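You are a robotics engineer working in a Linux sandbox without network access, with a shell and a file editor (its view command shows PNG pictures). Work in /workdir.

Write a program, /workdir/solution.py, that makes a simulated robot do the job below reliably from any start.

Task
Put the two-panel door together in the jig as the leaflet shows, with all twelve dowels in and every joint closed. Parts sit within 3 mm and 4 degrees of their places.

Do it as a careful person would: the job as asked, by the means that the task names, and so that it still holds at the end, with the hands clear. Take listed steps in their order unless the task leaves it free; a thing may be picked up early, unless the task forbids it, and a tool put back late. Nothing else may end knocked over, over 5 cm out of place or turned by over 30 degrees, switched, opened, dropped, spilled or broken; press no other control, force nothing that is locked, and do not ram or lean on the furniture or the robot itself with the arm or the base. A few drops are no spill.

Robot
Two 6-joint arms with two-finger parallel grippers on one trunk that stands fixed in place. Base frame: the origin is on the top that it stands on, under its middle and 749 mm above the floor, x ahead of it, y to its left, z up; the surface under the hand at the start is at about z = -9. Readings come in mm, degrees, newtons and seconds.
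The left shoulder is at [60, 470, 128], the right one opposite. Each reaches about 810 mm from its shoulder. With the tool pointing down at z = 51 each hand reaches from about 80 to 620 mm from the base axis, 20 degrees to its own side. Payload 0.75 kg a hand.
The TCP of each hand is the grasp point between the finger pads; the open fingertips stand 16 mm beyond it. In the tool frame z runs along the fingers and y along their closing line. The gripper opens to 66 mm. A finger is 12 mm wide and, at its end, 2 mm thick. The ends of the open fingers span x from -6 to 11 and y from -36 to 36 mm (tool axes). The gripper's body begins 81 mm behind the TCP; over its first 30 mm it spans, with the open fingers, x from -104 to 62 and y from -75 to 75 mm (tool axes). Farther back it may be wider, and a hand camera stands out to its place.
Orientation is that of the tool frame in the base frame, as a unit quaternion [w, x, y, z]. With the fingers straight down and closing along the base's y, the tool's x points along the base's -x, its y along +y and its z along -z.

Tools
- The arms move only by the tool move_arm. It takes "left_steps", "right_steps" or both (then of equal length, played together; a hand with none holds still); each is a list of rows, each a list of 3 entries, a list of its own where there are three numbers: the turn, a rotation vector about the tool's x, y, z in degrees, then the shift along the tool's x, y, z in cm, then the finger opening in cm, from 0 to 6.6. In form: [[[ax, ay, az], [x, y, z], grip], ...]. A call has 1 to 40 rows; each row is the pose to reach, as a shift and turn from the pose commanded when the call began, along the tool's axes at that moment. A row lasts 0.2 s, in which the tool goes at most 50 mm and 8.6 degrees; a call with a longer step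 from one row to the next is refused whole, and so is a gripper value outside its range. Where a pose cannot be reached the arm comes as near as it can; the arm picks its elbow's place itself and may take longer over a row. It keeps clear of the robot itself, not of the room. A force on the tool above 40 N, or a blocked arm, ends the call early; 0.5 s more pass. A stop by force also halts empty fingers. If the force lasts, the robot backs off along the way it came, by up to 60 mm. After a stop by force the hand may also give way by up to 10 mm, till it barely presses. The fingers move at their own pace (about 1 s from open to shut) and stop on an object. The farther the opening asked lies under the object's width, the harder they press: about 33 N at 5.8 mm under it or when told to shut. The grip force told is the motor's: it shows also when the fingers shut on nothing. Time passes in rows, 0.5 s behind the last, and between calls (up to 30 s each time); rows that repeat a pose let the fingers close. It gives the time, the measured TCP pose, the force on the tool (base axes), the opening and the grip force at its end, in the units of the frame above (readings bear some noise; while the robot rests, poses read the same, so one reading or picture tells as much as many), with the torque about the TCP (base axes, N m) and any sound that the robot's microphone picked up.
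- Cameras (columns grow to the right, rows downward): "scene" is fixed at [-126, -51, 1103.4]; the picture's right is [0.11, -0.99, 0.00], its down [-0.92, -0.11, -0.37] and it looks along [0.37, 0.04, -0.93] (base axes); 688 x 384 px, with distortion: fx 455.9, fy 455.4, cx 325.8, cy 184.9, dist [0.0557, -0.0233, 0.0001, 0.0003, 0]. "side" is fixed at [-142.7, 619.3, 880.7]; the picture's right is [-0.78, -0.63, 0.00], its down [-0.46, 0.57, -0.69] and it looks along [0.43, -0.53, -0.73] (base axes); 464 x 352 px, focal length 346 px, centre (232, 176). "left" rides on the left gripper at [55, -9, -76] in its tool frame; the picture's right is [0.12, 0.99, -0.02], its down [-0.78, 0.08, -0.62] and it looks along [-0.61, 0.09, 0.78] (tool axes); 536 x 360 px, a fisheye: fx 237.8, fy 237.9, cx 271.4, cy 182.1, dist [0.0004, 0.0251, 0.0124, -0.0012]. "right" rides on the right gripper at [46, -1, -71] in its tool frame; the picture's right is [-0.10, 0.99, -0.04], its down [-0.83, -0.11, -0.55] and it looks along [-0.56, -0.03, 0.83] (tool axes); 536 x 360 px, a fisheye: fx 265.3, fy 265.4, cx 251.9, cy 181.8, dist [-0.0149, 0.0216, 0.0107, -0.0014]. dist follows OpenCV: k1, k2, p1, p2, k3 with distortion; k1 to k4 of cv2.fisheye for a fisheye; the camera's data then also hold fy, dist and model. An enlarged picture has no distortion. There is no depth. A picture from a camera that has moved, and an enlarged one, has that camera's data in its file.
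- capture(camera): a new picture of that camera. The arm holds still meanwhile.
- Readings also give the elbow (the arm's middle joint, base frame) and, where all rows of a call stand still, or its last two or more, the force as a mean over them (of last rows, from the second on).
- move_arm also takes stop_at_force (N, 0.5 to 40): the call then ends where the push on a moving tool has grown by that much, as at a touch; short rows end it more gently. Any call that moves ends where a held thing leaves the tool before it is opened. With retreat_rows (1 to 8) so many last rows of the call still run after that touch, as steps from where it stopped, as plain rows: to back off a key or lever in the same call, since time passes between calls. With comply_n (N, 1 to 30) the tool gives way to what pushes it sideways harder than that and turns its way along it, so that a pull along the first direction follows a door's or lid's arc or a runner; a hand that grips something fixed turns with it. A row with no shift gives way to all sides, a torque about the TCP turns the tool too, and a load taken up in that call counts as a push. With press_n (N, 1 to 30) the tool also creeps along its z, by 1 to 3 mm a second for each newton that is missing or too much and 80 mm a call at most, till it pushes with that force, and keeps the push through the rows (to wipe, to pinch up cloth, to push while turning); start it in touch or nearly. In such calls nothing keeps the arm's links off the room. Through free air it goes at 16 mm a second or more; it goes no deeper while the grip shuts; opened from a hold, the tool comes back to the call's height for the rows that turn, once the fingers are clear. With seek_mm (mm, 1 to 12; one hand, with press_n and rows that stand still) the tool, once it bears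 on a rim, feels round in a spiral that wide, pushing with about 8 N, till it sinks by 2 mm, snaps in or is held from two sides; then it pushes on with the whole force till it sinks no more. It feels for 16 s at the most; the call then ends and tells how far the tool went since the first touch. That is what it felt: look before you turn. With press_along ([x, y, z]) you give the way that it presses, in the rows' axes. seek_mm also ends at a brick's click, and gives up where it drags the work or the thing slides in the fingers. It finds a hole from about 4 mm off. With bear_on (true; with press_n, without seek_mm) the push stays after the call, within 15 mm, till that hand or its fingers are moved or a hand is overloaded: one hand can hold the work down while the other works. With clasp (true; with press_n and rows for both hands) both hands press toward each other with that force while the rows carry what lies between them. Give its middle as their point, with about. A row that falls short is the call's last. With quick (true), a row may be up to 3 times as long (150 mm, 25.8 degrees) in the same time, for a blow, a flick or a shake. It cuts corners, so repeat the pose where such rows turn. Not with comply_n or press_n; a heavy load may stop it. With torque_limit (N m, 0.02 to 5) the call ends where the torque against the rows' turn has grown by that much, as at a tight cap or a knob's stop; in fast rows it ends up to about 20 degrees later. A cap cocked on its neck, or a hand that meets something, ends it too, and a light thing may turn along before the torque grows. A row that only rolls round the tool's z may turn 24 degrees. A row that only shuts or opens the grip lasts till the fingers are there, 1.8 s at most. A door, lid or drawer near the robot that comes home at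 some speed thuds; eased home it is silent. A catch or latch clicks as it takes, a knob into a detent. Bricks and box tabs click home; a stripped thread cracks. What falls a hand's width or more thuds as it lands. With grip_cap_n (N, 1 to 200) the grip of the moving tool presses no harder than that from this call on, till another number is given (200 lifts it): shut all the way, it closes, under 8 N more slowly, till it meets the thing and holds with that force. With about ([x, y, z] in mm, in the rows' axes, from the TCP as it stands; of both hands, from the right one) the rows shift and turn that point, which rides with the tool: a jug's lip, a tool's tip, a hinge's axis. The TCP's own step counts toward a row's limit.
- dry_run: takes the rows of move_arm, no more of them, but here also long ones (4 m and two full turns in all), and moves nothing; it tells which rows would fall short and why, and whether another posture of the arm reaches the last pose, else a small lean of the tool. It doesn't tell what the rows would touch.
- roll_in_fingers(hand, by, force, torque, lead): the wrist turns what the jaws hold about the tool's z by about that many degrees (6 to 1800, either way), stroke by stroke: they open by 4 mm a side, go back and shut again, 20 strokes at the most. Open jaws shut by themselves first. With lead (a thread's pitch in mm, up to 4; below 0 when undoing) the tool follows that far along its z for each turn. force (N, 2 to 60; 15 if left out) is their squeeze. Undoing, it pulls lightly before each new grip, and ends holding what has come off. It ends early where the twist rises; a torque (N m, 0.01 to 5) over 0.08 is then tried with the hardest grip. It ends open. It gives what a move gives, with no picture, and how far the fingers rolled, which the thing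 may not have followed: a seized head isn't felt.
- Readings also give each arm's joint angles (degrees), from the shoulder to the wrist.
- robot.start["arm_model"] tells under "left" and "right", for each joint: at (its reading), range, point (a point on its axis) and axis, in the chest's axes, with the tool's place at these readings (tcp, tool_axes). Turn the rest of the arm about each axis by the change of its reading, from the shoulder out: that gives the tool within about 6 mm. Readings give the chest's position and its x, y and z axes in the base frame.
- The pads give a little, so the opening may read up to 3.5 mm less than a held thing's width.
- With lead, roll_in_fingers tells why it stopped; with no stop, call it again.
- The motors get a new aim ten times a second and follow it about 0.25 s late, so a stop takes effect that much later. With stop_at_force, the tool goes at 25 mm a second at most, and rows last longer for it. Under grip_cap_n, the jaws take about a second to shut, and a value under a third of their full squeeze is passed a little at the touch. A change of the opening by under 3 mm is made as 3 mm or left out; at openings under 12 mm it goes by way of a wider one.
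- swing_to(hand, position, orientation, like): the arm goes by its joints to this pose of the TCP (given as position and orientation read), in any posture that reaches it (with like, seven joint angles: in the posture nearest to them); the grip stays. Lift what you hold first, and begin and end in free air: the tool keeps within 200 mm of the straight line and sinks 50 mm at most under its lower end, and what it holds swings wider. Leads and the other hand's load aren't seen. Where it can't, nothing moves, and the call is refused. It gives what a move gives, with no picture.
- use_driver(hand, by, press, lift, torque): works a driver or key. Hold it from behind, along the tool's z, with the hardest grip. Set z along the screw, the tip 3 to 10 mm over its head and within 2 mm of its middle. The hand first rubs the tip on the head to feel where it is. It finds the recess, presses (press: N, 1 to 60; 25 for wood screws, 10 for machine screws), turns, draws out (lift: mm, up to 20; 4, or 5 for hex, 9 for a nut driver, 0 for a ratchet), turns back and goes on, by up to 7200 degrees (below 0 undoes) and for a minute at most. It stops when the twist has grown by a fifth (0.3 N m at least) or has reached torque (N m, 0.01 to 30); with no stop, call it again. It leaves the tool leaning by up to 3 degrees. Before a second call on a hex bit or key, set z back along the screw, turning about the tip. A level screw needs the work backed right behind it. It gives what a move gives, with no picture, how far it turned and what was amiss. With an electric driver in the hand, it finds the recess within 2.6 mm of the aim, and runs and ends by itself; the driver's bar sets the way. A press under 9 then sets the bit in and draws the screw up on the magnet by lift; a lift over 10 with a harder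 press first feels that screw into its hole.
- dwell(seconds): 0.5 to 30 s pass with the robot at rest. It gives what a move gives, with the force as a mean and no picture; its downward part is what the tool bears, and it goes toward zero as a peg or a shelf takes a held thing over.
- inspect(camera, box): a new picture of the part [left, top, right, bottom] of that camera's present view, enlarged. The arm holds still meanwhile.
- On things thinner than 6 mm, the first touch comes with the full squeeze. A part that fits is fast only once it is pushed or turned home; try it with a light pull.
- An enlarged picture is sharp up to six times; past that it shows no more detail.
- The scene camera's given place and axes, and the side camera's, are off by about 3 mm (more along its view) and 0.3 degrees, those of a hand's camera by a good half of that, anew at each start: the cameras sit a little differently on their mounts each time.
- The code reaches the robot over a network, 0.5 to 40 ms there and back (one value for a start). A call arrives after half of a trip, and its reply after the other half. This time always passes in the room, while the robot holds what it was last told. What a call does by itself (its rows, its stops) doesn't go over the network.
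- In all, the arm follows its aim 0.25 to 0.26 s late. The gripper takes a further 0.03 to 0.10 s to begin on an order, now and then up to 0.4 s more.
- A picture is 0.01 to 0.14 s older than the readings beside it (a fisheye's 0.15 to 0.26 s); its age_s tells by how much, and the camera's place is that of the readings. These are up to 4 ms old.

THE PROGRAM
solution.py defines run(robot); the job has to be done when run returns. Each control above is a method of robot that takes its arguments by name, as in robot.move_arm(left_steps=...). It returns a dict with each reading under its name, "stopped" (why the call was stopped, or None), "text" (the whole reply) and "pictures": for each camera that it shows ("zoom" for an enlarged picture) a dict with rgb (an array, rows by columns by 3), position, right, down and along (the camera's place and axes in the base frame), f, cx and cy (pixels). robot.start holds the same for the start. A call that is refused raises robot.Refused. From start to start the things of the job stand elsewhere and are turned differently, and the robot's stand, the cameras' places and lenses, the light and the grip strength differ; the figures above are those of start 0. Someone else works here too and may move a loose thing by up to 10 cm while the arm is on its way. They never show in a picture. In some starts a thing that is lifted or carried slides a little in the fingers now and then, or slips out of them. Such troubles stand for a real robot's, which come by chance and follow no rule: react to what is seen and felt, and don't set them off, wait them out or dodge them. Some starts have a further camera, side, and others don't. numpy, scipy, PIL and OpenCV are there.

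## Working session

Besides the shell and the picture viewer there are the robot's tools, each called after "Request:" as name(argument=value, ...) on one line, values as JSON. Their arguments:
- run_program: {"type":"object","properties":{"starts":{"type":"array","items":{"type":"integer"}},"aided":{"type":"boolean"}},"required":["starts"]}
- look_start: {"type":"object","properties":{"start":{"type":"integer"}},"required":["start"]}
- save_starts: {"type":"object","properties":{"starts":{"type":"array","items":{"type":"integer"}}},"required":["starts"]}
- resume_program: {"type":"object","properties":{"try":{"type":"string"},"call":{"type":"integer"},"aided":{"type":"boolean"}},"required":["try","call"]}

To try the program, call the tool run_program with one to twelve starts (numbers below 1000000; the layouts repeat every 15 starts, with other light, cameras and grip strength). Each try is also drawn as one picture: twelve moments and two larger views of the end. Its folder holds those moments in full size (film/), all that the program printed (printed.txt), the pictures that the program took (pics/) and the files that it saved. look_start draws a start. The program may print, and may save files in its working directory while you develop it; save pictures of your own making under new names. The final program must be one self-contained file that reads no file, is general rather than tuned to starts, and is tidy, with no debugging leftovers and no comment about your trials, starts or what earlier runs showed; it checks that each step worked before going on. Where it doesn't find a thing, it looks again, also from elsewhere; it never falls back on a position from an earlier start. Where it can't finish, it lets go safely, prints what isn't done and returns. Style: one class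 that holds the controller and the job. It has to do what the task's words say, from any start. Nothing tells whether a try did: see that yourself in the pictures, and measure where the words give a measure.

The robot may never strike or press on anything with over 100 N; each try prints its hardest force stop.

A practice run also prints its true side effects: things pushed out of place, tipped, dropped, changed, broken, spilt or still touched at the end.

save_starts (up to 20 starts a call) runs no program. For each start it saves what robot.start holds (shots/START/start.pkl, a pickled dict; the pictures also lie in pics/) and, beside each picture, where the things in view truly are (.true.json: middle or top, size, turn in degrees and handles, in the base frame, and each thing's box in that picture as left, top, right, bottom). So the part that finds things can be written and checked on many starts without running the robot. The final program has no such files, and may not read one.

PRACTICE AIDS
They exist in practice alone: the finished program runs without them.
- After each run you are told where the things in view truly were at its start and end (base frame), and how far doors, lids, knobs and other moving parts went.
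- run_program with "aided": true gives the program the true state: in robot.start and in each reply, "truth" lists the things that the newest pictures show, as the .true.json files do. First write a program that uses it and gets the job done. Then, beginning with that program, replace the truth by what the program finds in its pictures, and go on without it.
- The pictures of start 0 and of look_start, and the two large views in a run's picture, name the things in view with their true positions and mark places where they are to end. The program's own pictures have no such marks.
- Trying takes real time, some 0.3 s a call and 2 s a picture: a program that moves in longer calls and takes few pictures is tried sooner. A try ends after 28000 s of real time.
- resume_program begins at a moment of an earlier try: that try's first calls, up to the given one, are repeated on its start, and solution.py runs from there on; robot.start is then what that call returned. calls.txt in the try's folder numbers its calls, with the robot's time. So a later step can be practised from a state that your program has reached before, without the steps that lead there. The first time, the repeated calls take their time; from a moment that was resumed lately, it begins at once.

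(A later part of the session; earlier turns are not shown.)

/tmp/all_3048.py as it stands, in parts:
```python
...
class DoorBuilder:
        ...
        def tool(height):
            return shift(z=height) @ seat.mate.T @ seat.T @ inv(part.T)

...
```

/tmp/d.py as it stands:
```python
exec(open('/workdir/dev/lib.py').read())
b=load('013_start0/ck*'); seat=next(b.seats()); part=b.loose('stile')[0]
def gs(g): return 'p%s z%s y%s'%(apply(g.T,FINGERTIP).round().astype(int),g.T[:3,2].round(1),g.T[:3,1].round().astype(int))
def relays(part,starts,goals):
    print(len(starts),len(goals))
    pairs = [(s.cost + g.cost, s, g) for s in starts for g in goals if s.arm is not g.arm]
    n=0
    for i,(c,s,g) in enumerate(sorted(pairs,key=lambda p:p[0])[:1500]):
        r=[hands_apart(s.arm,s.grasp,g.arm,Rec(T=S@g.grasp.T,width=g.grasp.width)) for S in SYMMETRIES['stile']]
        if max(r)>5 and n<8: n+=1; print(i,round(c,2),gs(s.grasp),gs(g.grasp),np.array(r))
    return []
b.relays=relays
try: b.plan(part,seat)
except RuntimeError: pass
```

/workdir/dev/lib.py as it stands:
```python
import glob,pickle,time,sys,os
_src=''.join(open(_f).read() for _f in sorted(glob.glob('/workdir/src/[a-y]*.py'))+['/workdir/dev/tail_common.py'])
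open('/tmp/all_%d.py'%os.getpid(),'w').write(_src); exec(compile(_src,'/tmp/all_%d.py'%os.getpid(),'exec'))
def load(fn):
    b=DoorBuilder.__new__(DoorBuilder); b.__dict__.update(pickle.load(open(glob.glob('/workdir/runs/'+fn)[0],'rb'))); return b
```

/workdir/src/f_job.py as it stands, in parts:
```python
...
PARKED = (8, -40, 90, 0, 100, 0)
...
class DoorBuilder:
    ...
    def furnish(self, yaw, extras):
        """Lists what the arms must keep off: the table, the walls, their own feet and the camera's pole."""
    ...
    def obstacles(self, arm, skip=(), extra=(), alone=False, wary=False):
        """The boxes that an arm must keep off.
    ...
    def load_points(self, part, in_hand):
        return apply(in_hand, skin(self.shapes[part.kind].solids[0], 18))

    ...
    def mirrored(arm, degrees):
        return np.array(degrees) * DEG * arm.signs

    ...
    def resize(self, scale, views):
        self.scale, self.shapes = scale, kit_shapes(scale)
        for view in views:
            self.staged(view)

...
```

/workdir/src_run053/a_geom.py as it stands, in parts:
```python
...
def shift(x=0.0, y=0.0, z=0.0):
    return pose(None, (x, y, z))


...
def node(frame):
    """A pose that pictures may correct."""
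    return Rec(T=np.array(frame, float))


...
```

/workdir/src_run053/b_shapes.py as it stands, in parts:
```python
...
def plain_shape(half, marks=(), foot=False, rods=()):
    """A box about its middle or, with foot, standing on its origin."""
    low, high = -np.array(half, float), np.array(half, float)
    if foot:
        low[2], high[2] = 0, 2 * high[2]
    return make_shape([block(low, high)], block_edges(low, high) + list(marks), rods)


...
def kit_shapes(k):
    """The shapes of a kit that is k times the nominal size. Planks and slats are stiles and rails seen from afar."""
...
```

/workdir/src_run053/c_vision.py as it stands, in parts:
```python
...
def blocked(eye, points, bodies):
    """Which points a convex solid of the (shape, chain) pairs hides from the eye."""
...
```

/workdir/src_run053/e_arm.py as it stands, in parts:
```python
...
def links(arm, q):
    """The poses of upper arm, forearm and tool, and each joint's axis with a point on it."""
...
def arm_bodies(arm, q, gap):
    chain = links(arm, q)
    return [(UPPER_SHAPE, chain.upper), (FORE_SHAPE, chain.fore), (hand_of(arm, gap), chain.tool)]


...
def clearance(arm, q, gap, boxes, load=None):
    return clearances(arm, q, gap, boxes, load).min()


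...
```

Request:
run_program(starts=[167,168,169,170,171,172,173,174,175], aided=true)

```text
start 167: the program ran to its end; ended at 2750 s after 1010 calls; force stops 0; side effects: pd rail2 was dropped, not set down; picture: runs/065_start167/film.png
truly, at the start (base frame, mm): door stile middle [428.0, -43.0, -2.0], turned -73.0 degrees; door stile middle [217.0, -56.0, -1.0], turned -94.0 degrees; single-grooved rail middle [334.0, 240.0, 4.0], turned -80.0 degrees; twin-grooved rail middle [303.0, 310.0, 4.0], turned -89.0 degrees; single-grooved rail middle [298.0, 396.0, 4.0], turned -73.0 degrees; door panel middle [375.0, -372.0, 87.0], turned -90.0 degrees; door panel middle [443.0, -371.0, 87.0], turned -90.0 degrees; door leaflet middle [606.0, 302.0, 123.0], turned -75.0 degrees
truly, at the end (base frame, mm): door stile middle [428.0, -43.0, -2.0], turned -73.0 degrees; door stile middle [316.0, -27.0, 19.0], turned -90.0 degrees; single-grooved rail middle [334.0, 240.0, 4.0], turned -80.0 degrees; twin-grooved rail middle [316.0, -27.0, 126.0], turned -90.0 degrees; single-grooved rail middle [334.0, 334.0, 4.0], turned -63.0 degrees; door panel middle [375.0, -372.0, 87.0], turned -90.0 degrees; door panel middle [443.0, -371.0, 87.0], turned -90.0 degrees; fluted dowel middle [316.0, 156.0, 39.0], turned 15.0 degrees; fluted dowel middle [316.0, 136.0, 39.0], turned 72.0 degrees; fluted dowel middle [316.0, -190.0, 40.0], turned -77.0 degrees; fluted dowel middle [317.0, -209.0, 39.0], turned 13.0 degrees; fluted dowel middle [278.0, -300.0, 12.0], turned -90.0 degrees; fluted dowel middle [278.0, -328.0, 12.0], turned -90.0 degrees; fluted dowel middle [278.0, -357.0, 12.0], turned -90.0 degrees; fluted dowel middle [278.0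, -386.0, 12.0], turned -90.0 degrees; fluted dowel middle [278.0, -415.0, 12.0], turned -90.0 degrees
Setback: the dowel has slipped out of the right hand.
Setback: the rail has slipped out of the left hand.
Setback: the rail cannot be found.
Setback: the rail cannot be found.
Setback: the rail cannot be found.
Setback: the rail cannot be found.
Setback: the rail cannot be found.
Setback: the rail cannot be found.
Setback: the rail cannot be found.
Setback: the rail cannot be found.
Setback: the rail cannot be found.
Setback: the rail cannot be found.
  raise RuntimeError(f"the {seat.kind} does not get home")
RuntimeError: the rail does not get home

done 7 real 2419 cpu 265

start 168: the program ran to its end; ended at 3261 s after 1101 calls; force stops 0; side effects: none; picture: runs/065_start168/film.png
truly, at the start (base frame, mm): door stile middle [378.0, 1.0, 6.0], turned -92.0 degrees; door stile middle [205.0, -15.0, 6.0], turned -91.0 degrees; single-grooved rail middle [316.0, 354.0, 11.0], turned 78.0 degrees; twin-grooved rail middle [305.0, 274.0, 11.0], turned 78.0 degrees; single-grooved rail middle [301.0, 415.0, 11.0], turned -101.0 degrees; door panel middle [337.0, -340.0, 95.0], turned -93.0 degrees; door panel middle [400.0, -343.0, 95.0], turned -93.0 degrees; fluted dowel middle [205.0, -260.0, 19.0], turned -93.0 degrees; fluted dowel middle [204.0, -290.0, 19.0], turned -93.0 degrees; fluted dowel middle [203.0, -319.0, 19.0], turned -93.0 degrees; fluted dowel middle [201.0, -349.0, 19.0], turned -93.0 degrees; fluted dowel middle [200.0, -378.0, 19.0], turned -93.0 degrees; fluted dowel middle [199.0, -408.0, 19.0], turned -93.0 degrees; fluted dowel middle [239.0, -262.0, 19.0], turned -93.0 degrees; fluted dowel middle [237.0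, -291.0, 19.0], turned -93.0 degrees; fluted dowel middle [236.0, -321.0, 19.0], turned -93.0 degrees
truly, at the end (base frame, mm): door stile middle [395.0, 1.0, 6.0], turned -93.0 degrees; door stile middle [289.0, 7.0, 25.0], turned -93.0 degrees; single-grooved rail middle [316.0, 354.0, 11.0], turned 78.0 degrees; twin-grooved rail middle [305.0, 274.0, 11.0], turned 78.0 degrees; single-grooved rail middle [301.0, 415.0, 11.0], turned -101.0 degrees; door panel middle [337.0, -340.0, 95.0], turned -93.0 degrees; door panel middle [400.0, -343.0, 95.0], turned -93.0 degrees; fluted dowel middle [260.0, -306.0, 0.0], turned -24.0 degrees; fluted dowel middle [199.0, -408.0, 19.0], turned -93.0 degrees; fluted dowel middle [239.0, -262.0, 19.0], turned -93.0 degrees; fluted dowel middle [237.0, -292.0, 19.0], turned -93.0 degrees; fluted dowel middle [236.0, -321.0, 19.0], turned -93.0 degrees; fluted dowel middle [235.0, -350.0, 19.0], turned -93.0 degrees; fluted dowel middle [233.0, -380.0, 19.0], turned -93.0 degrees; fluted dowel middle [232.0, -409.0, 19.0], turned -93.0 degrees
Setback: the dowel has slipped out of the right hand.
Setback: a dowel is not where it was.
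Setback: no hand can get at the dowel.
Setback: the dowel cannot be found.
Setback: the dowel cannot be found.
Setback: the dowel cannot be found.
Setback: the dowel cannot be found.
Setback: the dowel cannot be found.
 raise RuntimeError(f"the {seat.kind} does not get home")
RuntimeError: the dowel does not get home

done 5 real 2713 cpu 408

start 169: the program ran to its end; ended at 3761 s after 1223 calls; force stops 0; side effects: none; picture: runs/065_start169/film.png
truly, at the start (base frame, mm): door stile middle [407.0, 44.0, 6.0], turned -105.0 degrees; door stile middle [174.0, -4.0, 7.0], turned -94.0 degrees; single-grooved rail middle [295.0, 379.0, 12.0], turned 83.0 degrees; twin-grooved rail middle [308.0, 313.0, 12.0], turned 84.0 degrees; single-grooved rail middle [317.0, 442.0, 12.0], turned -101.0 degrees; door panel middle [331.0, -323.0, 94.0], turned -93.0 degrees; door panel middle [393.0, -326.0, 94.0], turned -93.0 degrees; fluted dowel middle [200.0, -243.0, 20.0], turned -93.0 degrees; fluted dowel middle [199.0, -272.0, 20.0], turned -93.0 degrees; fluted dowel middle [197.0, -301.0, 20.0], turned -93.0 degrees; fluted dowel middle [195.0, -330.0, 20.0], turned -93.0 degrees; fluted dowel middle [194.0, -358.0, 20.0], turned -93.0 degrees; fluted dowel middle [192.0, -387.0, 20.0], turned -93.0 degrees; fluted dowel middle [233.0, -245.0, 20.0], turned -93.0 degrees; fluted dowel middle [231.0, -274.0, 20.0], turned -93.0 degrees; fluted dowel middle [230.0, -302.0, 20.0], turned -93.0 degrees
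truly, at the end (base frame, mm): door stile middle [407.0, 44.0, 6.0], turned -105.0 degrees; door stile middle [286.0, 25.0, 26.0], turned -93.0 degrees; single-grooved rail middle [273.0, -147.0, 133.0], turned 87.0 degrees; twin-grooved rail middle [278.0, 26.0, 133.0], turned 87.0 degrees; single-grooved rail middle [288.0, 199.0, 133.0], turned -94.0 degrees; door panel middle [330.0, 75.0, 57.0], turned -180.0 degrees; door panel middle [283.0, 112.0, 132.0], turned -93.0 degrees; fluted dowel middle [233.0, -245.0, 20.0], turned -93.0 degrees; fluted dowel middle [231.0, -274.0, 20.0], turned -93.0 degrees; fluted dowel middle [230.0, -302.0, 20.0], turned -93.0 degrees; fluted dowel middle [228.0, -331.0, 20.0], turned -93.0 degrees; fluted dowel middle [226.0, -360.0, 20.0], turned -93.0 degrees; fluted dowel middle [225.0, -389.0, 20.0], turned -93.0 degrees; door leaflet middle [641.0, 352.0, 126.0], turned -97.0 degrees
Setback: the rail has slipped out of the left hand.
   #661 stopped in row 27 (left hand): the held thing left the tool; the commanded pose is now the measured one
Setback: the rail has slipped out of the left hand.
   #809 heard: thud
Setback: the panel has slipped out of the right hand.
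One look is left out: the right arm has no free way back.
Setback: the panel cannot be found.
One look is left out: the right arm has no free way back.
Setback: the panel cannot be found.
Setback: the panel cannot be found.
One look is left out: the right arm has no free way back.
Setback: the right arm has no free way back.
Setback: the right arm has no free way back.
Setback: the right arm has no free way back.
Setback: the right arm has no free way back.
Setback: the panel cannot be found.
Setback: the panel cannot be found.
Setback: the panel cannot be found.
 raise RuntimeError(f"the {seat.kind} does not get home")
RuntimeError: the panel does not get home

done 7 real 3307 cpu 392

start 170: the program ran to its end; ended at 5619 s after 1829 calls; force stops 1, the hardest at 40 N; side effects: none; picture: runs/065_start170/film.png
truly, at the start (base frame, mm): door stile middle [386.0, -18.0, 5.0], turned -86.0 degrees; door stile middle [132.0, 24.0, 2.0], turned -99.0 degrees; single-grooved rail middle [319.0, 291.0, 10.0], turned -93.0 degrees; twin-grooved rail middle [321.0, 355.0, 10.0], turned -88.0 degrees; single-grooved rail middle [330.0, 441.0, 10.0], turned -105.0 degrees; door panel middle [321.0, -341.0, 91.0], turned -95.0 degrees; door panel middle [387.0, -346.0, 91.0], turned -95.0 degrees; fluted dowel middle [192.0, -259.0, 17.0], turned -95.0 degrees; fluted dowel middle [190.0, -287.0, 17.0], turned -95.0 degrees; fluted dowel middle [187.0, -316.0, 17.0], turned -95.0 degrees; fluted dowel middle [185.0, -344.0, 17.0], turned -95.0 degrees; fluted dowel middle [183.0, -372.0, 17.0], turned -95.0 degrees; fluted dowel middle [180.0, -400.0, 17.0], turned -95.0 degrees; fluted dowel middle [224.0, -262.0, 17.0], turned -95.0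 degrees; fluted dowel middle [222.0, -290.0, 17.0], turned -95.0 degrees; fluted dowel middle [219.0, -318.0, 17.0], turned -95.0 degrees
truly, at the end (base frame, mm): door stile middle [285.0, 9.0, 23.0], turned -95.0 degrees; door stile middle [285.0, 8.0, 234.0], turned -95.0 degrees; single-grooved rail middle [299.0, 178.0, 129.0], turned -95.0 degrees; twin-grooved rail middle [285.0, 9.0, 129.0], turned -95.0 degrees; single-grooved rail middle [271.0, -161.0, 129.0], turned 86.0 degrees; door panel middle [278.0, -76.0, 128.0], turned -95.0 degrees; door panel middle [292.0, 93.0, 128.0], turned -95.0 degrees; fluted dowel middle [286.0, 18.0, 44.0], turned -141.0 degrees; fluted dowel middle [284.0, -1.0, 44.0], turned 37.0 degrees; fluted dowel middle [300.0, 187.0, 44.0], turned 38.0 degrees; fluted dowel middle [298.0, 168.0, 44.0], turned 35.0 degrees; fluted dowel middle [272.0, -151.0, 44.0], turned -139.0 degrees; fluted dowel middle [286.0, 18.0, 211.0], turned -140.0 degrees; fluted dowel middle [284.0, -1.0, 211.0], turned 9.0 degrees; fluted dowel middle [300.0, 187.0, 210.0], turned 67.0 degrees; fluted dowel middle [298.0, 168.0, 210.0], turned 6.0 degrees
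   #161 heard: thud
Setback: the dowel has slipped out of the right hand.
   #594 right hand out of reach, approached as far as the arm can: row 6 (row 6: the arm would meet the robot's body; short by 5.0 mm and 0.0 degrees)
Setback: the right arm was stopped: out of reach.
   #606 right hand out of reach, approached as far as the arm can: row 5 (row 5: the arm would meet the robot's body; short by 7.0 mm and 0.0 degrees)
Setback: the right arm was stopped: out of reach.
   #620 right hand out of reach, approached as far as the arm can: row 3 (row 3: the arm would meet the robot's body; short by 4.0 mm and 0.0 degrees)
Setback: the right arm was stopped: out of reach.
   #780 heard: thud
Setback: the rail has slipped out of the left hand.
   #929 heard: thud
Setback: the panel has slipped out of the right hand.
Setback: the finger does not get under the panel.
   #1263 stopped in row 2 (right hand): the force on the tool passed its limit at 40 N (the readings are from after the stop); the commanded pose is now the measured one
   #1588 heard: thud
Setback: the stile has slipped out of the right hand.
done 19 real 6034 cpu 431

start 171: the program ran to its end; ended at 3396 s after 1160 calls; force stops 0; side effects: pd rail1 was dropped, not set down; picture: runs/065_start171/film.png
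truly, at the start (base frame, mm): door stile middle [406.0, 9.0, 0.0], turned -84.0 degrees; door stile middle [225.0, -40.0, 0.0], turned -96.0 degrees; single-grooved rail middle [316.0, 399.0, 5.0], turned 101.0 degrees; twin-grooved rail middle [319.0, 264.0, 5.0], turned -93.0 degrees; single-grooved rail middle [308.0, 328.0, 5.0], turned 92.0 degrees; door panel middle [375.0, -379.0, 89.0], turned -90.0 degrees; door panel middle [443.0, -379.0, 89.0], turned -90.0 degrees; fluted dowel middle [240.0, -305.0, 13.0], turned -90.0 degrees; fluted dowel middle [240.0, -335.0, 13.0], turned -90.0 degrees; fluted dowel middle [240.0, -364.0, 13.0], turned -90.0 degrees; fluted dowel middle [240.0, -393.0, 13.0], turned -90.0 degrees; fluted dowel middle [240.0, -423.0, 13.0], turned -90.0 degrees; fluted dowel middle [240.0, -452.0, 13.0], turned -90.0 degrees; fluted dowel middle [273.0, -305.0, 13.0], turned -90.0 degrees; fluted dowel middle [273.0, -335.0, 13.0], turned -90.0 degrees; fluted dowel middle [273.0, -364.0, 13.0], turned -90.0 degrees
truly, at the end (base frame, mm): door stile middle [400.0, -7.0, 0.0], turned -100.0 degrees; door stile middle [311.0, -34.0, 19.0], turned -90.0 degrees; single-grooved rail middle [316.0, 399.0, 5.0], turned 101.0 degrees; twin-grooved rail middle [387.0, 204.0, 5.0], turned 89.0 degrees; single-grooved rail middle [308.0, 328.0, 5.0], turned 92.0 degrees; door panel middle [375.0, -379.0, 89.0], turned -90.0 degrees; door panel middle [443.0, -379.0, 89.0], turned -90.0 degrees; fluted dowel middle [311.0, -24.0, 41.0], turned -136.0 degrees; fluted dowel middle [311.0, -44.0, 40.0], turned -79.0 degrees; fluted dowel middle [312.0, 151.0, 40.0], turned 11.0 degrees; fluted dowel middle [311.0, 131.0, 40.0], turned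 70.0 degrees; fluted dowel middle [311.0, -199.0, 40.0], turned -45.0 degrees; fluted dowel middle [311.0, -218.0, 40.0], turned 10.0 degrees; fluted dowel middle [273.0, -305.0, 13.0], turned -90.0 degrees; fluted dowel middle [273.0, -335.0, 13.0], turned -90.0 degrees; fluted dowel middle [273.0, -364.0, 13.0], turned -90.0 degrees
Setback: the twin has slipped out of the left hand.
  raise RuntimeError(f"the {seat.kind} does not get home")
RuntimeError: the twin does not get home

done 7 real 2939 cpu 433

start 172: the program ran to its end; ended at 6118 s after 1753 calls; force stops 0; side effects: pd panel0 was dropped, not set down; picture: runs/065_start172/film.png
truly, at the start (base frame, mm): door stile middle [423.0, -42.0, 7.0], turned -78.0 degrees; door stile middle [233.0, 10.0, 8.0], turned -89.0 degrees; single-grooved rail middle [324.0, 247.0, 13.0], turned -87.0 degrees; twin-grooved rail middle [325.0, 312.0, 13.0], turned -93.0 degrees; single-grooved rail middle [331.0, 396.0, 13.0], turned -103.0 degrees; door panel middle [352.0, -393.0, 93.0], turned -94.0 degrees; door panel middle [412.0, -396.0, 93.0], turned -94.0 degrees; fluted dowel middle [221.0, -313.0, 20.0], turned -94.0 degrees; fluted dowel middle [219.0, -342.0, 20.0], turned -94.0 degrees; fluted dowel middle [218.0, -370.0, 20.0], turned -94.0 degrees; fluted dowel middle [216.0, -398.0, 20.0], turned -94.0 degrees; fluted dowel middle [214.0, -426.0, 20.0], turned -94.0 degrees; fluted dowel middle [212.0, -454.0, 20.0], turned -94.0 degrees; fluted dowel middle [253.0, -316.0, 20.0], turned -94.0 degrees; fluted dowel middle [251.0, -344.0, 20.0], turned -94.0 degrees; fluted dowel middle [249.0, -372.0, 20.0], turned -94.0 degrees
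truly, at the end (base frame, mm): door stile middle [424.0, -42.0, 7.0], turned -78.0 degrees; door stile middle [310.0, -44.0, 26.0], turned -94.0 degrees; single-grooved rail middle [316.0, 124.0, 130.0], turned -94.0 degrees; twin-grooved rail middle [305.0, -44.0, 130.0], turned -93.0 degrees; single-grooved rail middle [411.0, -286.0, 5.0], turned 85.0 degrees; door panel middle [382.0, -175.0, 40.0], turned -94.0 degrees; door panel middle [311.0, 41.0, 129.0], turned -94.0 degrees; fluted dowel middle [300.0, -203.0, 46.0], turned -102.0 degrees; fluted dowel middle [298.0, -222.0, 46.0], turned 8.0 degrees; fluted dowel middle [253.0, -316.0, 20.0], turned -94.0 degrees; fluted dowel middle [251.0, -344.0, 20.0], turned -94.0 degrees; fluted dowel middle [249.0, -372.0, 20.0], turned -94.0 degrees; fluted dowel middle [248.0, -400.0, 20.0], turned -94.0 degrees; fluted dowel middle [246.0, -428.0, 20.0], turned -94.0 degrees; fluted dowel middle [244.0, -456.0, 20.0], turned -94.0 degrees
Setback: the rail has slipped out of the left hand.
Setback: the panel has slipped out of the right hand.
   #865 heard: thud, thud
Setback: the right arm has no free way back.
Setback: the panel cannot be found.
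Setback: the panel cannot be found.
Setback: the panel cannot be found.
Setback: the panel cannot be found.
Setback: the panel cannot be found.
Setback: the panel cannot be found.
Setback: the panel cannot be found.
Setback: the panel cannot be found.
Setback: the panel cannot be found.
 raise RuntimeError(f"the {seat.kind} does not get home")
RuntimeError: the panel does not get home

done 7 real 5036 cpu 932

start 173: the program ran to its end; ended at 5204 s after 1770 calls; force stops 0; side effects: none; picture: runs/065_start173/film.png
truly, at the start (base frame, mm): door stile middle [401.0, 5.0, 3.0], turned -93.0 degrees; door stile middle [203.0, -44.0, 3.0], turned -88.0 degrees; single-grooved rail middle [297.0, 332.0, 8.0], turned 82.0 degrees; twin-grooved rail middle [299.0, 244.0, 8.0], turned 89.0 degrees; single-grooved rail middle [309.0, 395.0, 8.0], turned -94.0 degrees; door panel middle [383.0, -370.0, 91.0], turned -89.0 degrees; door panel middle [445.0, -369.0, 91.0], turned -89.0 degrees; fluted dowel middle [247.0, -300.0, 16.0], turned -89.0 degrees; fluted dowel middle [247.0, -329.0, 16.0], turned -89.0 degrees; fluted dowel middle [248.0, -358.0, 16.0], turned -89.0 degrees; fluted dowel middle [248.0, -386.0, 16.0], turned -89.0 degrees; fluted dowel middle [249.0, -415.0, 16.0], turned -89.0 degrees; fluted dowel middle [249.0, -444.0, 16.0], turned -89.0 degrees; fluted dowel middle [280.0, -299.0, 16.0], turned -89.0 degrees; fluted dowel middle [280.0, -328.0, 16.0], turned -89.0 degrees; fluted dowel middle [280.0, -357.0, 16.0], turned -89.0 degrees
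truly, at the end (base frame, mm): door stile middle [314.0, -27.0, 22.0], turned -89.0 degrees; door stile middle [314.0, -27.0, 236.0], turned -89.0 degrees; single-grooved rail middle [311.0, 146.0, 129.0], turned -89.0 degrees; twin-grooved rail middle [314.0, -27.0, 129.0], turned -89.0 degrees; single-grooved rail middle [317.0, -199.0, 129.0], turned 91.0 degrees; door panel middle [316.0, -114.0, 128.0], turned 91.0 degrees; door panel middle [313.0, 59.0, 128.0], turned -89.0 degrees
   #407 heard: thud
Setback: the dowel has slipped out of the right hand.
Setback: the rail has slipped out of the left hand.
   #869 heard: thud
Setback: the panel has slipped out of the right hand.
Setback: the panel is not in the fingers.
Setback: the panel is not in the fingers.
Setback: a dowel is not where it was.
Setback: the stile has slipped out of the left hand.
done 19 real 5596 cpu 422

start 174: the program ran to its end; ended at 4700 s after 1542 calls; force stops 0; side effects: none; picture: runs/065_start174/film.png
truly, at the start (base frame, mm): door stile middle [398.0, 37.0, 4.0], turned -76.0 degrees; door stile middle [178.0, 33.0, 3.0], turned -82.0 degrees; single-grooved rail middle [300.0, 277.0, 9.0], turned -68.0 degrees; twin-grooved rail middle [267.0, 340.0, 9.0], turned -72.0 degrees; single-grooved rail middle [272.0, 425.0, 9.0], turned -89.0 degrees; door panel middle [423.0, -334.0, 89.0], turned -83.0 degrees; door panel middle [488.0, -326.0, 89.0], turned -83.0 degrees; fluted dowel middle [280.0, -281.0, 17.0], turned -83.0 degrees; fluted dowel middle [283.0, -309.0, 17.0], turned -83.0 degrees; fluted dowel middle [287.0, -337.0, 17.0], turned -83.0 degrees; fluted dowel middle [290.0, -364.0, 17.0], turned -83.0 degrees; fluted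 dowel middle [293.0, -392.0, 17.0], turned -83.0 degrees; fluted dowel middle [297.0, -420.0, 17.0], turned -83.0 degrees; fluted dowel middle [311.0, -277.0, 17.0], turned -83.0 degrees; fluted dowel middle [315.0, -305.0, 17.0], turned -83.0 degrees; fluted dowel middle [318.0, -333.0, 17.0], turned -83.0 degrees
truly, at the end (base frame, mm): door stile middle [317.0, 0.0, 23.0], turned -83.0 degrees; door stile middle [317.0, 0.0, 230.0], turned 97.0 degrees; single-grooved rail middle [297.0, 167.0, 126.0], turned -84.0 degrees; twin-grooved rail middle [317.0, 1.0, 126.0], turned 97.0 degrees; single-grooved rail middle [337.0, -165.0, 126.0], turned 98.0 degrees; door panel middle [327.0, -82.0, 125.0], turned -83.0 degrees; door panel middle [307.0, 83.0, 125.0], turned -83.0 degrees; fluted dowel middle [316.0, 10.0, 43.0], turned -69.0 degrees; fluted dowel middle [318.0, -9.0, 43.0], turned -43.0 degrees; fluted dowel middle [296.0, 176.0, 43.0], turned 49.0 degrees; fluted dowel middle [298.0, 157.0, 43.0], turned 20.0 degrees; fluted dowel middle [336.0, -156.0, 43.0], turned -133.0 degrees; fluted dowel middle [338.0, -175.0, 43.0], turned 19.0 degrees; fluted dowel middle [316.0, 10.0, 207.0], turned -131.0 degrees; fluted dowel middle [318.0, -9.0, 207.0], turned -12.0 degrees; fluted dowel middle [296.0, 176.0, 207.0], turned 7.0 degrees
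   #452 heard: thud
Setback: the twin has slipped out of the left hand.
Setback: drop failed.
Setback: the left hand is too far from its aim.
   #1344 heard: thud
Setback: the stile has slipped out of the right hand.
done 19 real 5002 cpu 350

start 175: the program ran to its end; ended at 390 s after 138 calls; force stops 0; side effects: none; picture: runs/065_start175/film.png
truly, at the start (base frame, mm): door stile middle [365.0, 50.0, 5.0], turned -82.0 degrees; door stile middle [155.0, 22.0, 4.0], turned -82.0 degrees; single-grooved rail middle [267.0, 327.0, 10.0], turned -84.0 degrees; twin-grooved rail middle [253.0, 473.0, 10.0], turned -77.0 degrees; single-grooved rail middle [252.0, 407.0, 10.0], turned -84.0 degrees; door panel middle [378.0, -286.0, 89.0], turned -85.0 degrees; door panel middle [442.0, -280.0, 89.0], turned -85.0 degrees; fluted dowel middle [236.0, -229.0, 17.0], turned -85.0 degrees; fluted dowel middle [238.0, -257.0, 17.0], turned -85.0 degrees; fluted dowel middle [241.0, -284.0, 17.0], turned -85.0 degrees; fluted dowel middle [244.0, -312.0, 17.0], turned -85.0 degrees; fluted dowel middle [246.0, -340.0, 17.0], turned -85.0 degrees; fluted dowel middle [249.0, -367.0, 17.0], turned -85.0 degrees; fluted dowel middle [267.0, -226.0, 17.0], turned -85.0 degrees; fluted dowel middle [270.0, -254.0, 17.0], turned -85.0 degrees; fluted dowel middle [272.0, -281.0, 17.0], turned -85.0 degrees
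truly, at the end (base frame, mm): door stile middle [365.0, 50.0, 5.0], turned -82.0 degrees; door stile middle [155.0, 22.0, 4.0], turned -82.0 degrees; single-grooved rail middle [267.0, 327.0, 10.0], turned -84.0 degrees; twin-grooved rail middle [253.0, 473.0, 10.0], turned -77.0 degrees; single-grooved rail middle [252.0, 407.0, 10.0], turned -84.0 degrees; door panel middle [378.0, -286.0, 89.0], turned -85.0 degrees; door panel middle [442.0, -280.0, 89.0], turned -85.0 degrees; fluted dowel middle [236.0, -229.0, 17.0], turned -85.0 degrees; fluted dowel middle [238.0, -257.0, 17.0], turned -85.0 degrees; fluted dowel middle [241.0, -284.0, 17.0], turned -85.0 degrees; fluted dowel middle [244.0, -312.0, 17.0], turned -85.0 degrees; fluted dowel middle [246.0, -340.0, 17.0], turned -85.0 degrees; fluted dowel middle [249.0, -367.0, 17.0], turned -85.0 degrees; fluted dowel middle [267.0, -226.0, 17.0], turned -85.0 degrees; fluted dowel middle [270.0, -254.0, 17.0], turned -85.0 degrees; fluted dowel middle [272.0, -281.0, 17.0], turned -85.0 degrees
Setback: the slat is not seen clearly.
Setback: the rack is not seen clearly.
Setback: the slat is not seen clearly.
ready
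    raise RuntimeError("the kit cannot be made out")
RuntimeError: the kit cannot be made out

done 0 real 295 cpu 45
```

```bash
cd /workdir; grep -a scale runs/065_start175/log.txt; ls runs/065_start175/*.jpg; python3 - <<'EOF'
import cv2,numpy as np,glob
f=sorted(glob.glob('/workdir/runs/065_start175/stock*.jpg'),key=lambda s:int(s.split('stock')[1][:-4]))[0]
im=cv2.imread(f); n=im.shape[1]//536; print(n)
t=[im[:,i*536:(i+1)*536] for i in (n-7,n-6,n-2)]
cv2.imwrite('/tmp/m.jpg',cv2.resize(np.hstack(t),None,fx=.85,fy=.85))
EOF
grep -A32 "^def find_slabs" src/d_survey.py
```

```text
A[1 -1 31.] A[-1 0 34.] scale 0.925 scene views [0.89 0.85 0.94 0.96 0.94 0.86 0.93 0.92 0.9 0.87 0.86 0.95 0.86 0.74 0.47 0.95 0.86 0.95 0.59 0.99] parts [0.93 0.94 0.93 0.9 0.95 0.44 0.46 0.93 0.98 0.97]
A[-2 3 32.] A[-1 0 28.] scale 0.925 side views [0.87 0.93 0.89 0.92 0.85 0.93 0.86 0.9 0.87 0.94 0.84 0.87 0.88 0.95 0.78 0.6 0.94 0.95 0.86] parts [0.93 0.93 0.92 0.94 0.91 0.96 0.92 0.46 0.72 0.64]
A[-3 2 31.] A[-1 0 31.] scale 0.925 scene views [0.93 0.89 0.9 0.94 0.9 0.91 0.95 0.89 0.86 0.9 0.92 0.89 0.81 0.81 0.7 0.89 0.9 0.96 0.8 0.97] parts [0.92 0.89 0.92 0.92 0.91 0.95 0.42 0.95 0.96 0.72]
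runs/065_start175/fail_left.jpg
runs/065_start175/fail_right.jpg
runs/065_start175/fail_scene.jpg
runs/065_start175/stock135.jpg
runs/065_start175/stock45.jpg
runs/065_start175/stock88.jpg
20
def find_slabs(view, height, size, region, yaws, count, pale):
    """Rectangles that are warmer in colour than the table, as (score, x, y, yaw) of their long side.

    region is (x from, x to, y from, y to); pale weighs lightness in, for bare wood.
    """
    cell = 2.0
    middle = np.array([region[0] + region[1], region[2] + region[3]]) / 2
    half = int((np.hypot(region[1] - region[0], region[3] - region[2]) / 2 + size[0] / 2 + 20) / cell)
    grid = np.stack(np.meshgrid(*[np.arange(-half, half + 1) * cell] * 2), axis=-1) + middle
    pixels = project(view, np.dstack([grid, np.full(grid.shape[:2], height)]))[0]
    red, green, blue = np.log(colours(view, pixels) + 12).transpose(2, 0, 1)
    warmth = (red - blue) * (1 - pale / 2) + pale * green
    found = []
    for yaw in yaws:
        upright = cv2.getRotationMatrix2D((half, half), yaw / DEG, 1)
        turned = cv2.warpAffine(warmth, upright, warmth.shape, borderMode=cv2.BORDER_REPLICATE)
        for factor in (0.97, 1.0, 1.03):
            long, wide = (int(round(side * factor / 2 / cell)) for side in size)
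            strip, cap = cv2.blur(turned, (long | 1, 3)), cv2.blur(turned, (3, 2 * wide - 3))
            sides = [np.roll(strip, (-s * (wide - 2), e * (long // 2)), (0, 1))
                     - np.roll(strip, (-s * (wide + 2), e * (long // 2)), (0, 1)) for s in (-1, 1) for e in (-1, 1)]
            sides += [np.roll(cap, -s * (long - 3), 1) - np.roll(cap, -s * (long + 3), 1) for s in (-1, 1)]
            score = np.sqrt(np.clip(sides, 0, 1)).mean(axis=0) ** 2
            peaks = np.argwhere((score == cv2.dilate(score, np.ones((15, 15)))) & (score > 0.1))
            places = (peaks[:, ::-1] - half) * cell @ rz(yaw)[:2, :2].T + middle
            found += [(score[tuple(peak)], x, y, yaw) for peak, (x, y) in zip(peaks, places)
                      if region[0] <= x <= region[1] and region[2] <= y <= region[3]]
    kept = []
    for slab in sorted(found, reverse=True):
        apart = [np.abs(rz(-other[3])[:2, :2] @ (np.array(slab[1:3]) - other[1:3])) / size for other in kept]
        if len(kept) < count and all(gap.max() > 0.85 for gap in apart):
            kept.append(slab)
    return kept
```

View /tmp/m.jpg

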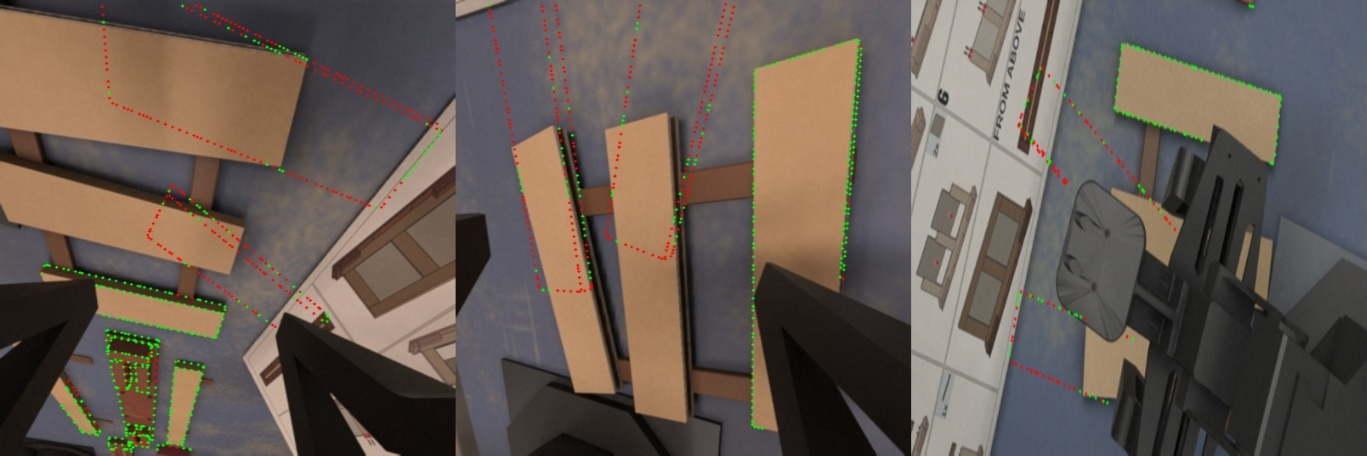

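```bash
cd /workdir; cat > /tmp/t2.py <<'EOF'
import sys,glob,re; sys.path.insert(0,'dev')
from lib import *
B=[]
for d in sorted(glob.glob('runs/065_*')+glob.glob('runs/053_*')+glob.glob('runs/054_*')):
    n=min(int(re.findall(r'ck_(\d+)',f)[0]) for f in glob.glob(d+'/ck_*'))
    b=load(d[5:]+'/ck_%d.pkl'%n); b.shapes=kit_shapes(b.scale); B.append(b); b.n=int(d[-3:])
    pts=np.concatenate([b.load_points(p,p.T) for p in b.parts if p.kind in('rail','twin','panel','stile')] or [np.zeros((1,3))])
    bod=[(s,[node(f)]) for a in b.arms for s,f in arm_bodies(a,b.mirrored(a,PARKED),66)]
    print(b.n,b.n%15,b.scene.T[:3,3].round().astype(int),'%.2f'%blocked(b.scene.T[:3,3],pts,bod).mean(),end=' | ')
print(); b=B[0]
area=np.array(list(itertools.product(range(140,481,20),range(-500,531,20),[10])))
for P in (PARKED,(8,-60,110,0,100,0),(8,-70,120,0,100,0),(-10,-60,110,0,100,0),(0,-70,110,0,110,0),(0,-50,70,0,60,0),(0,-60,100,0,60,0),(-20,-40,90,0,100,0),(-40,-40,90,0,100,0)):
    print(P,links(b.left,b.mirrored(b.left,P)).tool[:3,3].round(),[['%.3f'%max(blocked(c.scene.T[:3,3],area,[(s,[node(f)]) for s,f in arm_bodies(a,b.mirrored(a,P),66)]).mean() for c in B),round(min(clearance(c.arms[i],c.mirrored(a,P),66,c.obstacles(c.arms[i],alone=True)) for c in B))] for i,a in enumerate(b.arms)])
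EOF
python3 /tmp/t2.py
```

```text
141 6 [ -81  -55 1480] 0.00 | 142 7 [-138  -66 1485] 0.00 | 143 8 [ -82  -86 1100] 0.00 | 146 11 [ -10   11 1150] 0.00 | 149 14 [  46  -98 1160] 0.00 | 150 0 [ -86  216 1110] 0.00 | 151 1 [ -19  140 1149] 0.00 | 153 3 [-180  246 1477] 0.00 | 154 4 [-172   17 1475] 0.00 | 160 10 [ 356   72 1183] 0.00 | 161 11 [ -21  201 1126] 0.00 | 162 12 [ 117 -324 1108] 0.00 | 163 13 [   8 -272 1105] 0.00 | 164 14 [  66   37 1190] 0.00 | 165 0 [ 134  -32 1181] 0.00 | 166 1 [   7  199 1151] 0.00 | 167 2 [  15   15 1161] 0.00 | 168 3 [ -32  119 1163] 0.00 | 169 4 [  16  393 1109] 0.09 | 170 5 [  -2  104 1147] 0.00 | 171 6 [  40 -162 1134] 0.00 | 172 7 [  52  318 1112] 0.01 | 173 8 [ 113  120 1156] 0.00 | 174 9 [ -51  -50 1116] 0.00 | 175 10 [ 126  458 1497] 0.00 | 
(8, -40, 90, 0, 100, 0) [240. 442. 418.] [['0.099', 50], ['0.028', 11]]
(8, -60, 110, 0, 100, 0) [158. 454. 351.] [['0.064', -32], ['0.015', -32]]
(8, -70, 120, 0, 100, 0) [127. 459. 308.] [['0.036', -64], ['0.005', -64]]
(-10, -60, 110, 0, 100, 0) [158. 485. 352.] [['0.037', -32], ['0.006', -33]]
(0, -70, 110, 0, 110, 0) [ 91. 468. 345.] [['0.016', -101], ['0.001', -101]]
(0, -50, 70, 0, 60, 0) [166. 466. 685.] [['0.057', -122], ['0.000', -122]]
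(0, -60, 100, 0, 60, 0) [218. 467. 527.] [['0.059', -70], ['0.012', -70]]
(-20, -40, 90, 0, 100, 0) [231. 530. 419.] [['0.033', 50], ['0.000', -40]]
(-40, -40, 90, 0, 100, 0) [199. 585. 419.] [['0.003', 10], ['0.000', -87]]
```

View /workdir/runs/065_start175/fail_scene.jpg

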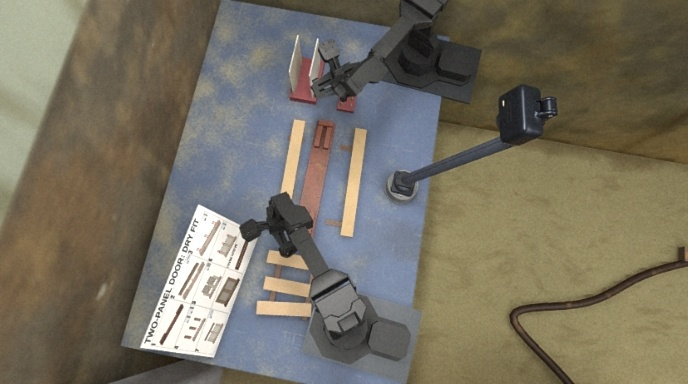

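Request:
save_starts(starts=[200,201,202,203,204,205,206,207,208,209,210,211,212,213,214,215,216,217,218,219])

```text
shots/200: start.pkl, pics/000_scene.true.json, pics/000_right.true.json, pics/000_left.true.json, pics/000_side.true.json
shots/201: start.pkl, pics/000_scene.true.json, pics/000_right.true.json, pics/000_left.true.json, pics/000_side.true.json
shots/202: start.pkl, pics/000_scene.true.json, pics/000_right.true.json, pics/000_left.true.json, pics/000_side.true.json
shots/203: start.pkl, pics/000_scene.true.json, pics/000_right.true.json, pics/000_left.true.json, pics/000_side.true.json
shots/204: start.pkl, pics/000_scene.true.json, pics/000_right.true.json, pics/000_left.true.json, pics/000_side.true.json
shots/205: start.pkl, pics/000_scene.true.json, pics/000_right.true.json, pics/000_left.true.json, pics/000_side.true.json
shots/206: start.pkl, pics/000_scene.true.json, pics/000_right.true.json, pics/000_left.true.json, pics/000_side.true.json
shots/207: start.pkl, pics/000_scene.true.json, pics/000_right.true.json, pics/000_left.true.json, pics/000_side.true.json
shots/208: start.pkl, pics/000_scene.true.json, pics/000_right.true.json, pics/000_left.true.json, pics/000_side.true.json
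shots/209: start.pkl, pics/000_scene.true.json, pics/000_right.true.json, pics/000_left.true.json, pics/000_side.true.json
shots/210: start.pkl, pics/000_scene.true.json, pics/000_right.true.json, pics/000_left.true.json, pics/000_side.true.json
shots/211: start.pkl, pics/000_scene.true.json, pics/000_right.true.json, pics/000_left.true.json, pics/000_side.true.json
shots/212: start.pkl, pics/000_scene.true.json, pics/000_right.true.json, pics/000_left.true.json, pics/000_side.true.json
shots/213: start.pkl, pics/000_scene.true.json, pics/000_right.true.json, pics/000_left.true.json, pics/000_side.true.json
shots/214: start.pkl, pics/000_scene.true.json, pics/000_right.true.json, pics/000_left.true.json, pics/000_side.true.json
shots/215: start.pkl, pics/000_scene.true.json, pics/000_right.true.json, pics/000_left.true.json, pics/000_side.true.json
shots/216: start.pkl, pics/000_scene.true.json, pics/000_right.true.json, pics/000_left.true.json, pics/000_side.true.json
shots/217: start.pkl, pics/000_scene.true.json, pics/000_right.true.json, pics/000_left.true.json, pics/000_side.true.json
shots/218: start.pkl, pics/000_scene.true.json, pics/000_right.true.json, pics/000_left.true.json, pics/000_side.true.json
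shots/219: start.pkl, pics/000_scene.true.json, pics/000_right.true.json, pics/000_left.true.json, pics/000_side.true.json
```

```bash
cd /workdir; sed -i '/^print(); b=B/,$d; s/^    print(b.n,b.n%15.*//' /tmp/t2.py; cp /tmp/t2.py dev/stocks.py; cat >> /tmp/t2.py <<'EOF'
B=B[:-1]; b=B[0]
area=np.array(list(itertools.product(range(150,481,30),range(-480,511,30),[10])))
kits=[[c.load_points(p,p.T)[::3] for p in c.parts if p.kind in('rail','twin','panel','stile','tray','jig')] for c in B[::2]]
cands=[(w,)+s for w in range(-40,105,12) for s in ((-40,90,0,100,0),(-40,90,0,100,90),(-45,112,0,112,0))]
b.furnish(0.0,[(plain_shape((150, 170, 100)), shift(430, -370, 95))]); b.parts=[]
ok=[[P for P in cands if clearance(a,b.mirrored(a,P),66,b.obstacles(a,alone=True,wary=True))>12] for a in b.arms]
print([sorted({(P[1:]):[Q[0] for Q in o if Q[1:]==P[1:]] for P in o}.items()) for o in ok])
for z in (1100,1500):
  for x in (-180,80,350):
    for y in (-500,-300,0,300,500):
        eye=np.array([x,y,z]); bod=[]; ch=[]
        for a,o in zip(b.arms,ok):
            f=lambda P:[(s,[node(f)]) for s,f in arm_bodies(a,b.mirrored(a,P),66)]
            P=min(o,key=lambda P:blocked(eye,area,f(P)).sum()+np.abs(np.subtract(P,PARKED)).sum()/40); bod+=f(P); ch.append('%d%s'%(P[0],'abc'[cands.index(P)%3]))
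        print('%9s %.2f'%(','.join(ch),max(blocked(eye,p,bod).mean() for k in kits for p in k)),end=' |')
    print(x,z)
EOF
python3 /tmp/t2.py
```

```text
[[((-45, 112, 0, 112, 0), [-40, -28, -16, -4, 8, 20, 32]), ((-40, 90, 0, 100, 0), [-40, -28, -16, -4, 8, 20, 32]), ((-40, 90, 0, 100, 90), [-28, -16, -4, 8, 20, 32])], [((-45, 112, 0, 112, 0), [8]), ((-40, 90, 0, 100, 0), [8])]]
    8a,8a 0.99 |    8a,8a 0.25 |    8a,8a 0.00 |  -16a,8a 0.00 |  -40c,8a 0.60 |-180 1100
    8a,8c 0.78 |    8a,8c 0.20 |    8a,8a 0.00 |  -16a,8a 0.00 |  -40c,8a 0.10 |80 1100
    8a,8c 0.40 |    8a,8c 0.00 |    8a,8a 0.00 |  -16a,8a 0.00 |  -40a,8a 0.00 |350 1100
    8a,8c 0.62 |    8a,8a 0.36 |    8a,8a 0.00 |  -28a,8a 0.00 |  -40c,8a 0.20 |-180 1500
    8a,8c 0.55 |    8a,8a 0.30 |    8a,8a 0.00 |  -28a,8a 0.00 |  -40a,8a 0.03 |80 1500
    8a,8c 0.38 |    8a,8a 0.05 |    8a,8a 0.00 |  -28a,8a 0.00 |  -40a,8a 0.00 |350 1500
```

Request:
save_starts(starts=[220,221,222,223,224,225,226,227,228,229,230,231,232,233,234,235,236,237,238,239])

```text
shots/220: start.pkl, pics/000_scene.true.json, pics/000_right.true.json, pics/000_left.true.json, pics/000_side.true.json
shots/221: start.pkl, pics/000_scene.true.json, pics/000_right.true.json, pics/000_left.true.json, pics/000_side.true.json
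shots/222: start.pkl, pics/000_scene.true.json, pics/000_right.true.json, pics/000_left.true.json, pics/000_side.true.json
shots/223: start.pkl, pics/000_scene.true.json, pics/000_right.true.json, pics/000_left.true.json, pics/000_side.true.json
shots/224: start.pkl, pics/000_scene.true.json, pics/000_right.true.json, pics/000_left.true.json, pics/000_side.true.json
shots/225: start.pkl, pics/000_scene.true.json, pics/000_right.true.json, pics/000_left.true.json, pics/000_side.true.json
shots/226: start.pkl, pics/000_scene.true.json, pics/000_right.true.json, pics/000_left.true.json, pics/000_side.true.json
shots/227: start.pkl, pics/000_scene.true.json, pics/000_right.true.json, pics/000_left.true.json, pics/000_side.true.json
shots/228: start.pkl, pics/000_scene.true.json, pics/000_right.true.json, pics/000_left.true.json, pics/000_side.true.json
shots/229: start.pkl, pics/000_scene.true.json, pics/000_right.true.json, pics/000_left.true.json, pics/000_side.true.json
shots/230: start.pkl, pics/000_scene.true.json, pics/000_right.true.json, pics/000_left.true.json, pics/000_side.true.json
shots/231: start.pkl, pics/000_scene.true.json, pics/000_right.true.json, pics/000_left.true.json, pics/000_side.true.json
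shots/232: start.pkl, pics/000_scene.true.json, pics/000_right.true.json, pics/000_left.true.json, pics/000_side.true.json
shots/233: start.pkl, pics/000_scene.true.json, pics/000_right.true.json, pics/000_left.true.json, pics/000_side.true.json
shots/234: start.pkl, pics/000_scene.true.json, pics/000_right.true.json, pics/000_left.true.json, pics/000_side.true.json
shots/235: start.pkl, pics/000_scene.true.json, pics/000_right.true.json, pics/000_left.true.json, pics/000_side.true.json
shots/236: start.pkl, pics/000_scene.true.json, pics/000_right.true.json, pics/000_left.true.json, pics/000_side.true.json
shots/237: start.pkl, pics/000_scene.true.json, pics/000_right.true.json, pics/000_left.true.json, pics/000_side.true.json
shots/238: start.pkl, pics/000_scene.true.json, pics/000_right.true.json, pics/000_left.true.json, pics/000_side.true.json
shots/239: start.pkl, pics/000_scene.true.json, pics/000_right.true.json, pics/000_left.true.json, pics/000_side.true.json
```

```bash
cd /workdir; cat > dev/cams.py <<'EOF'
import glob,pickle,numpy as np
R=[]
for f in glob.glob('/workdir/shots/*/start.pkl'):
    p=pickle.load(open(f,'rb'))['pictures']; R.append((int(f.split('/')[-2]),*np.round(p['scene']['position']).astype(int),int(p['scene']['f']),'side' in p))
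R=np.array(sorted(R,key=lambda r:r[2])); print(len(R),R[:,1:].min(0),R[:,1:].max(0),R[:,1:].std(0).round(),R[:,5].mean())
print(R[:9].tolist(),R[-9:].tolist(),R[np.argsort(R[:,1])][[0,1,2,-3,-2,-1]].tolist(),sep='\n')
EOF
python3 dev/cams.py
```

```text
55 [-233 -227 1098  292    1] [ 161  396 1483  542    1] [ 85. 153.  93.  66.   0.] 1.0
[[230, -38, -227, 1101, 292, 1], [202, -45, -196, 1112, 297, 1], [201, 7, -127, 1132, 395, 1], [2, 62, -105, 1163, 423, 1], [209, -61, -104, 1152, 455, 1], [14, 70, -102, 1187, 434, 1], [204, 110, -85, 1159, 447, 1], [6, -112, -67, 1099, 531, 1], [221, 43, -59, 1143, 357, 1]]
[[236, 22, 274, 1098, 365, 1], [4, -32, 284, 1126, 455, 1], [205, -128, 286, 1119, 462, 1], [213, -22, 308, 1139, 410, 1], [7, 53, 323, 1111, 355, 1], [10, -73, 339, 1125, 431, 1], [235, 108, 363, 1155, 387, 1], [229, 68, 365, 1129, 360, 1], [220, -188, 396, 1452, 520, 1]]
[[211, -233, 216, 1446, 531, 1], [220, -188, 396, 1452, 520, 1], [1, -183, 203, 1466, 510, 1], [204, 110, -85, 1159, 447, 1], [228, 155, 143, 1199, 449, 1], [3, 161, 145, 1200, 435, 1]]
```

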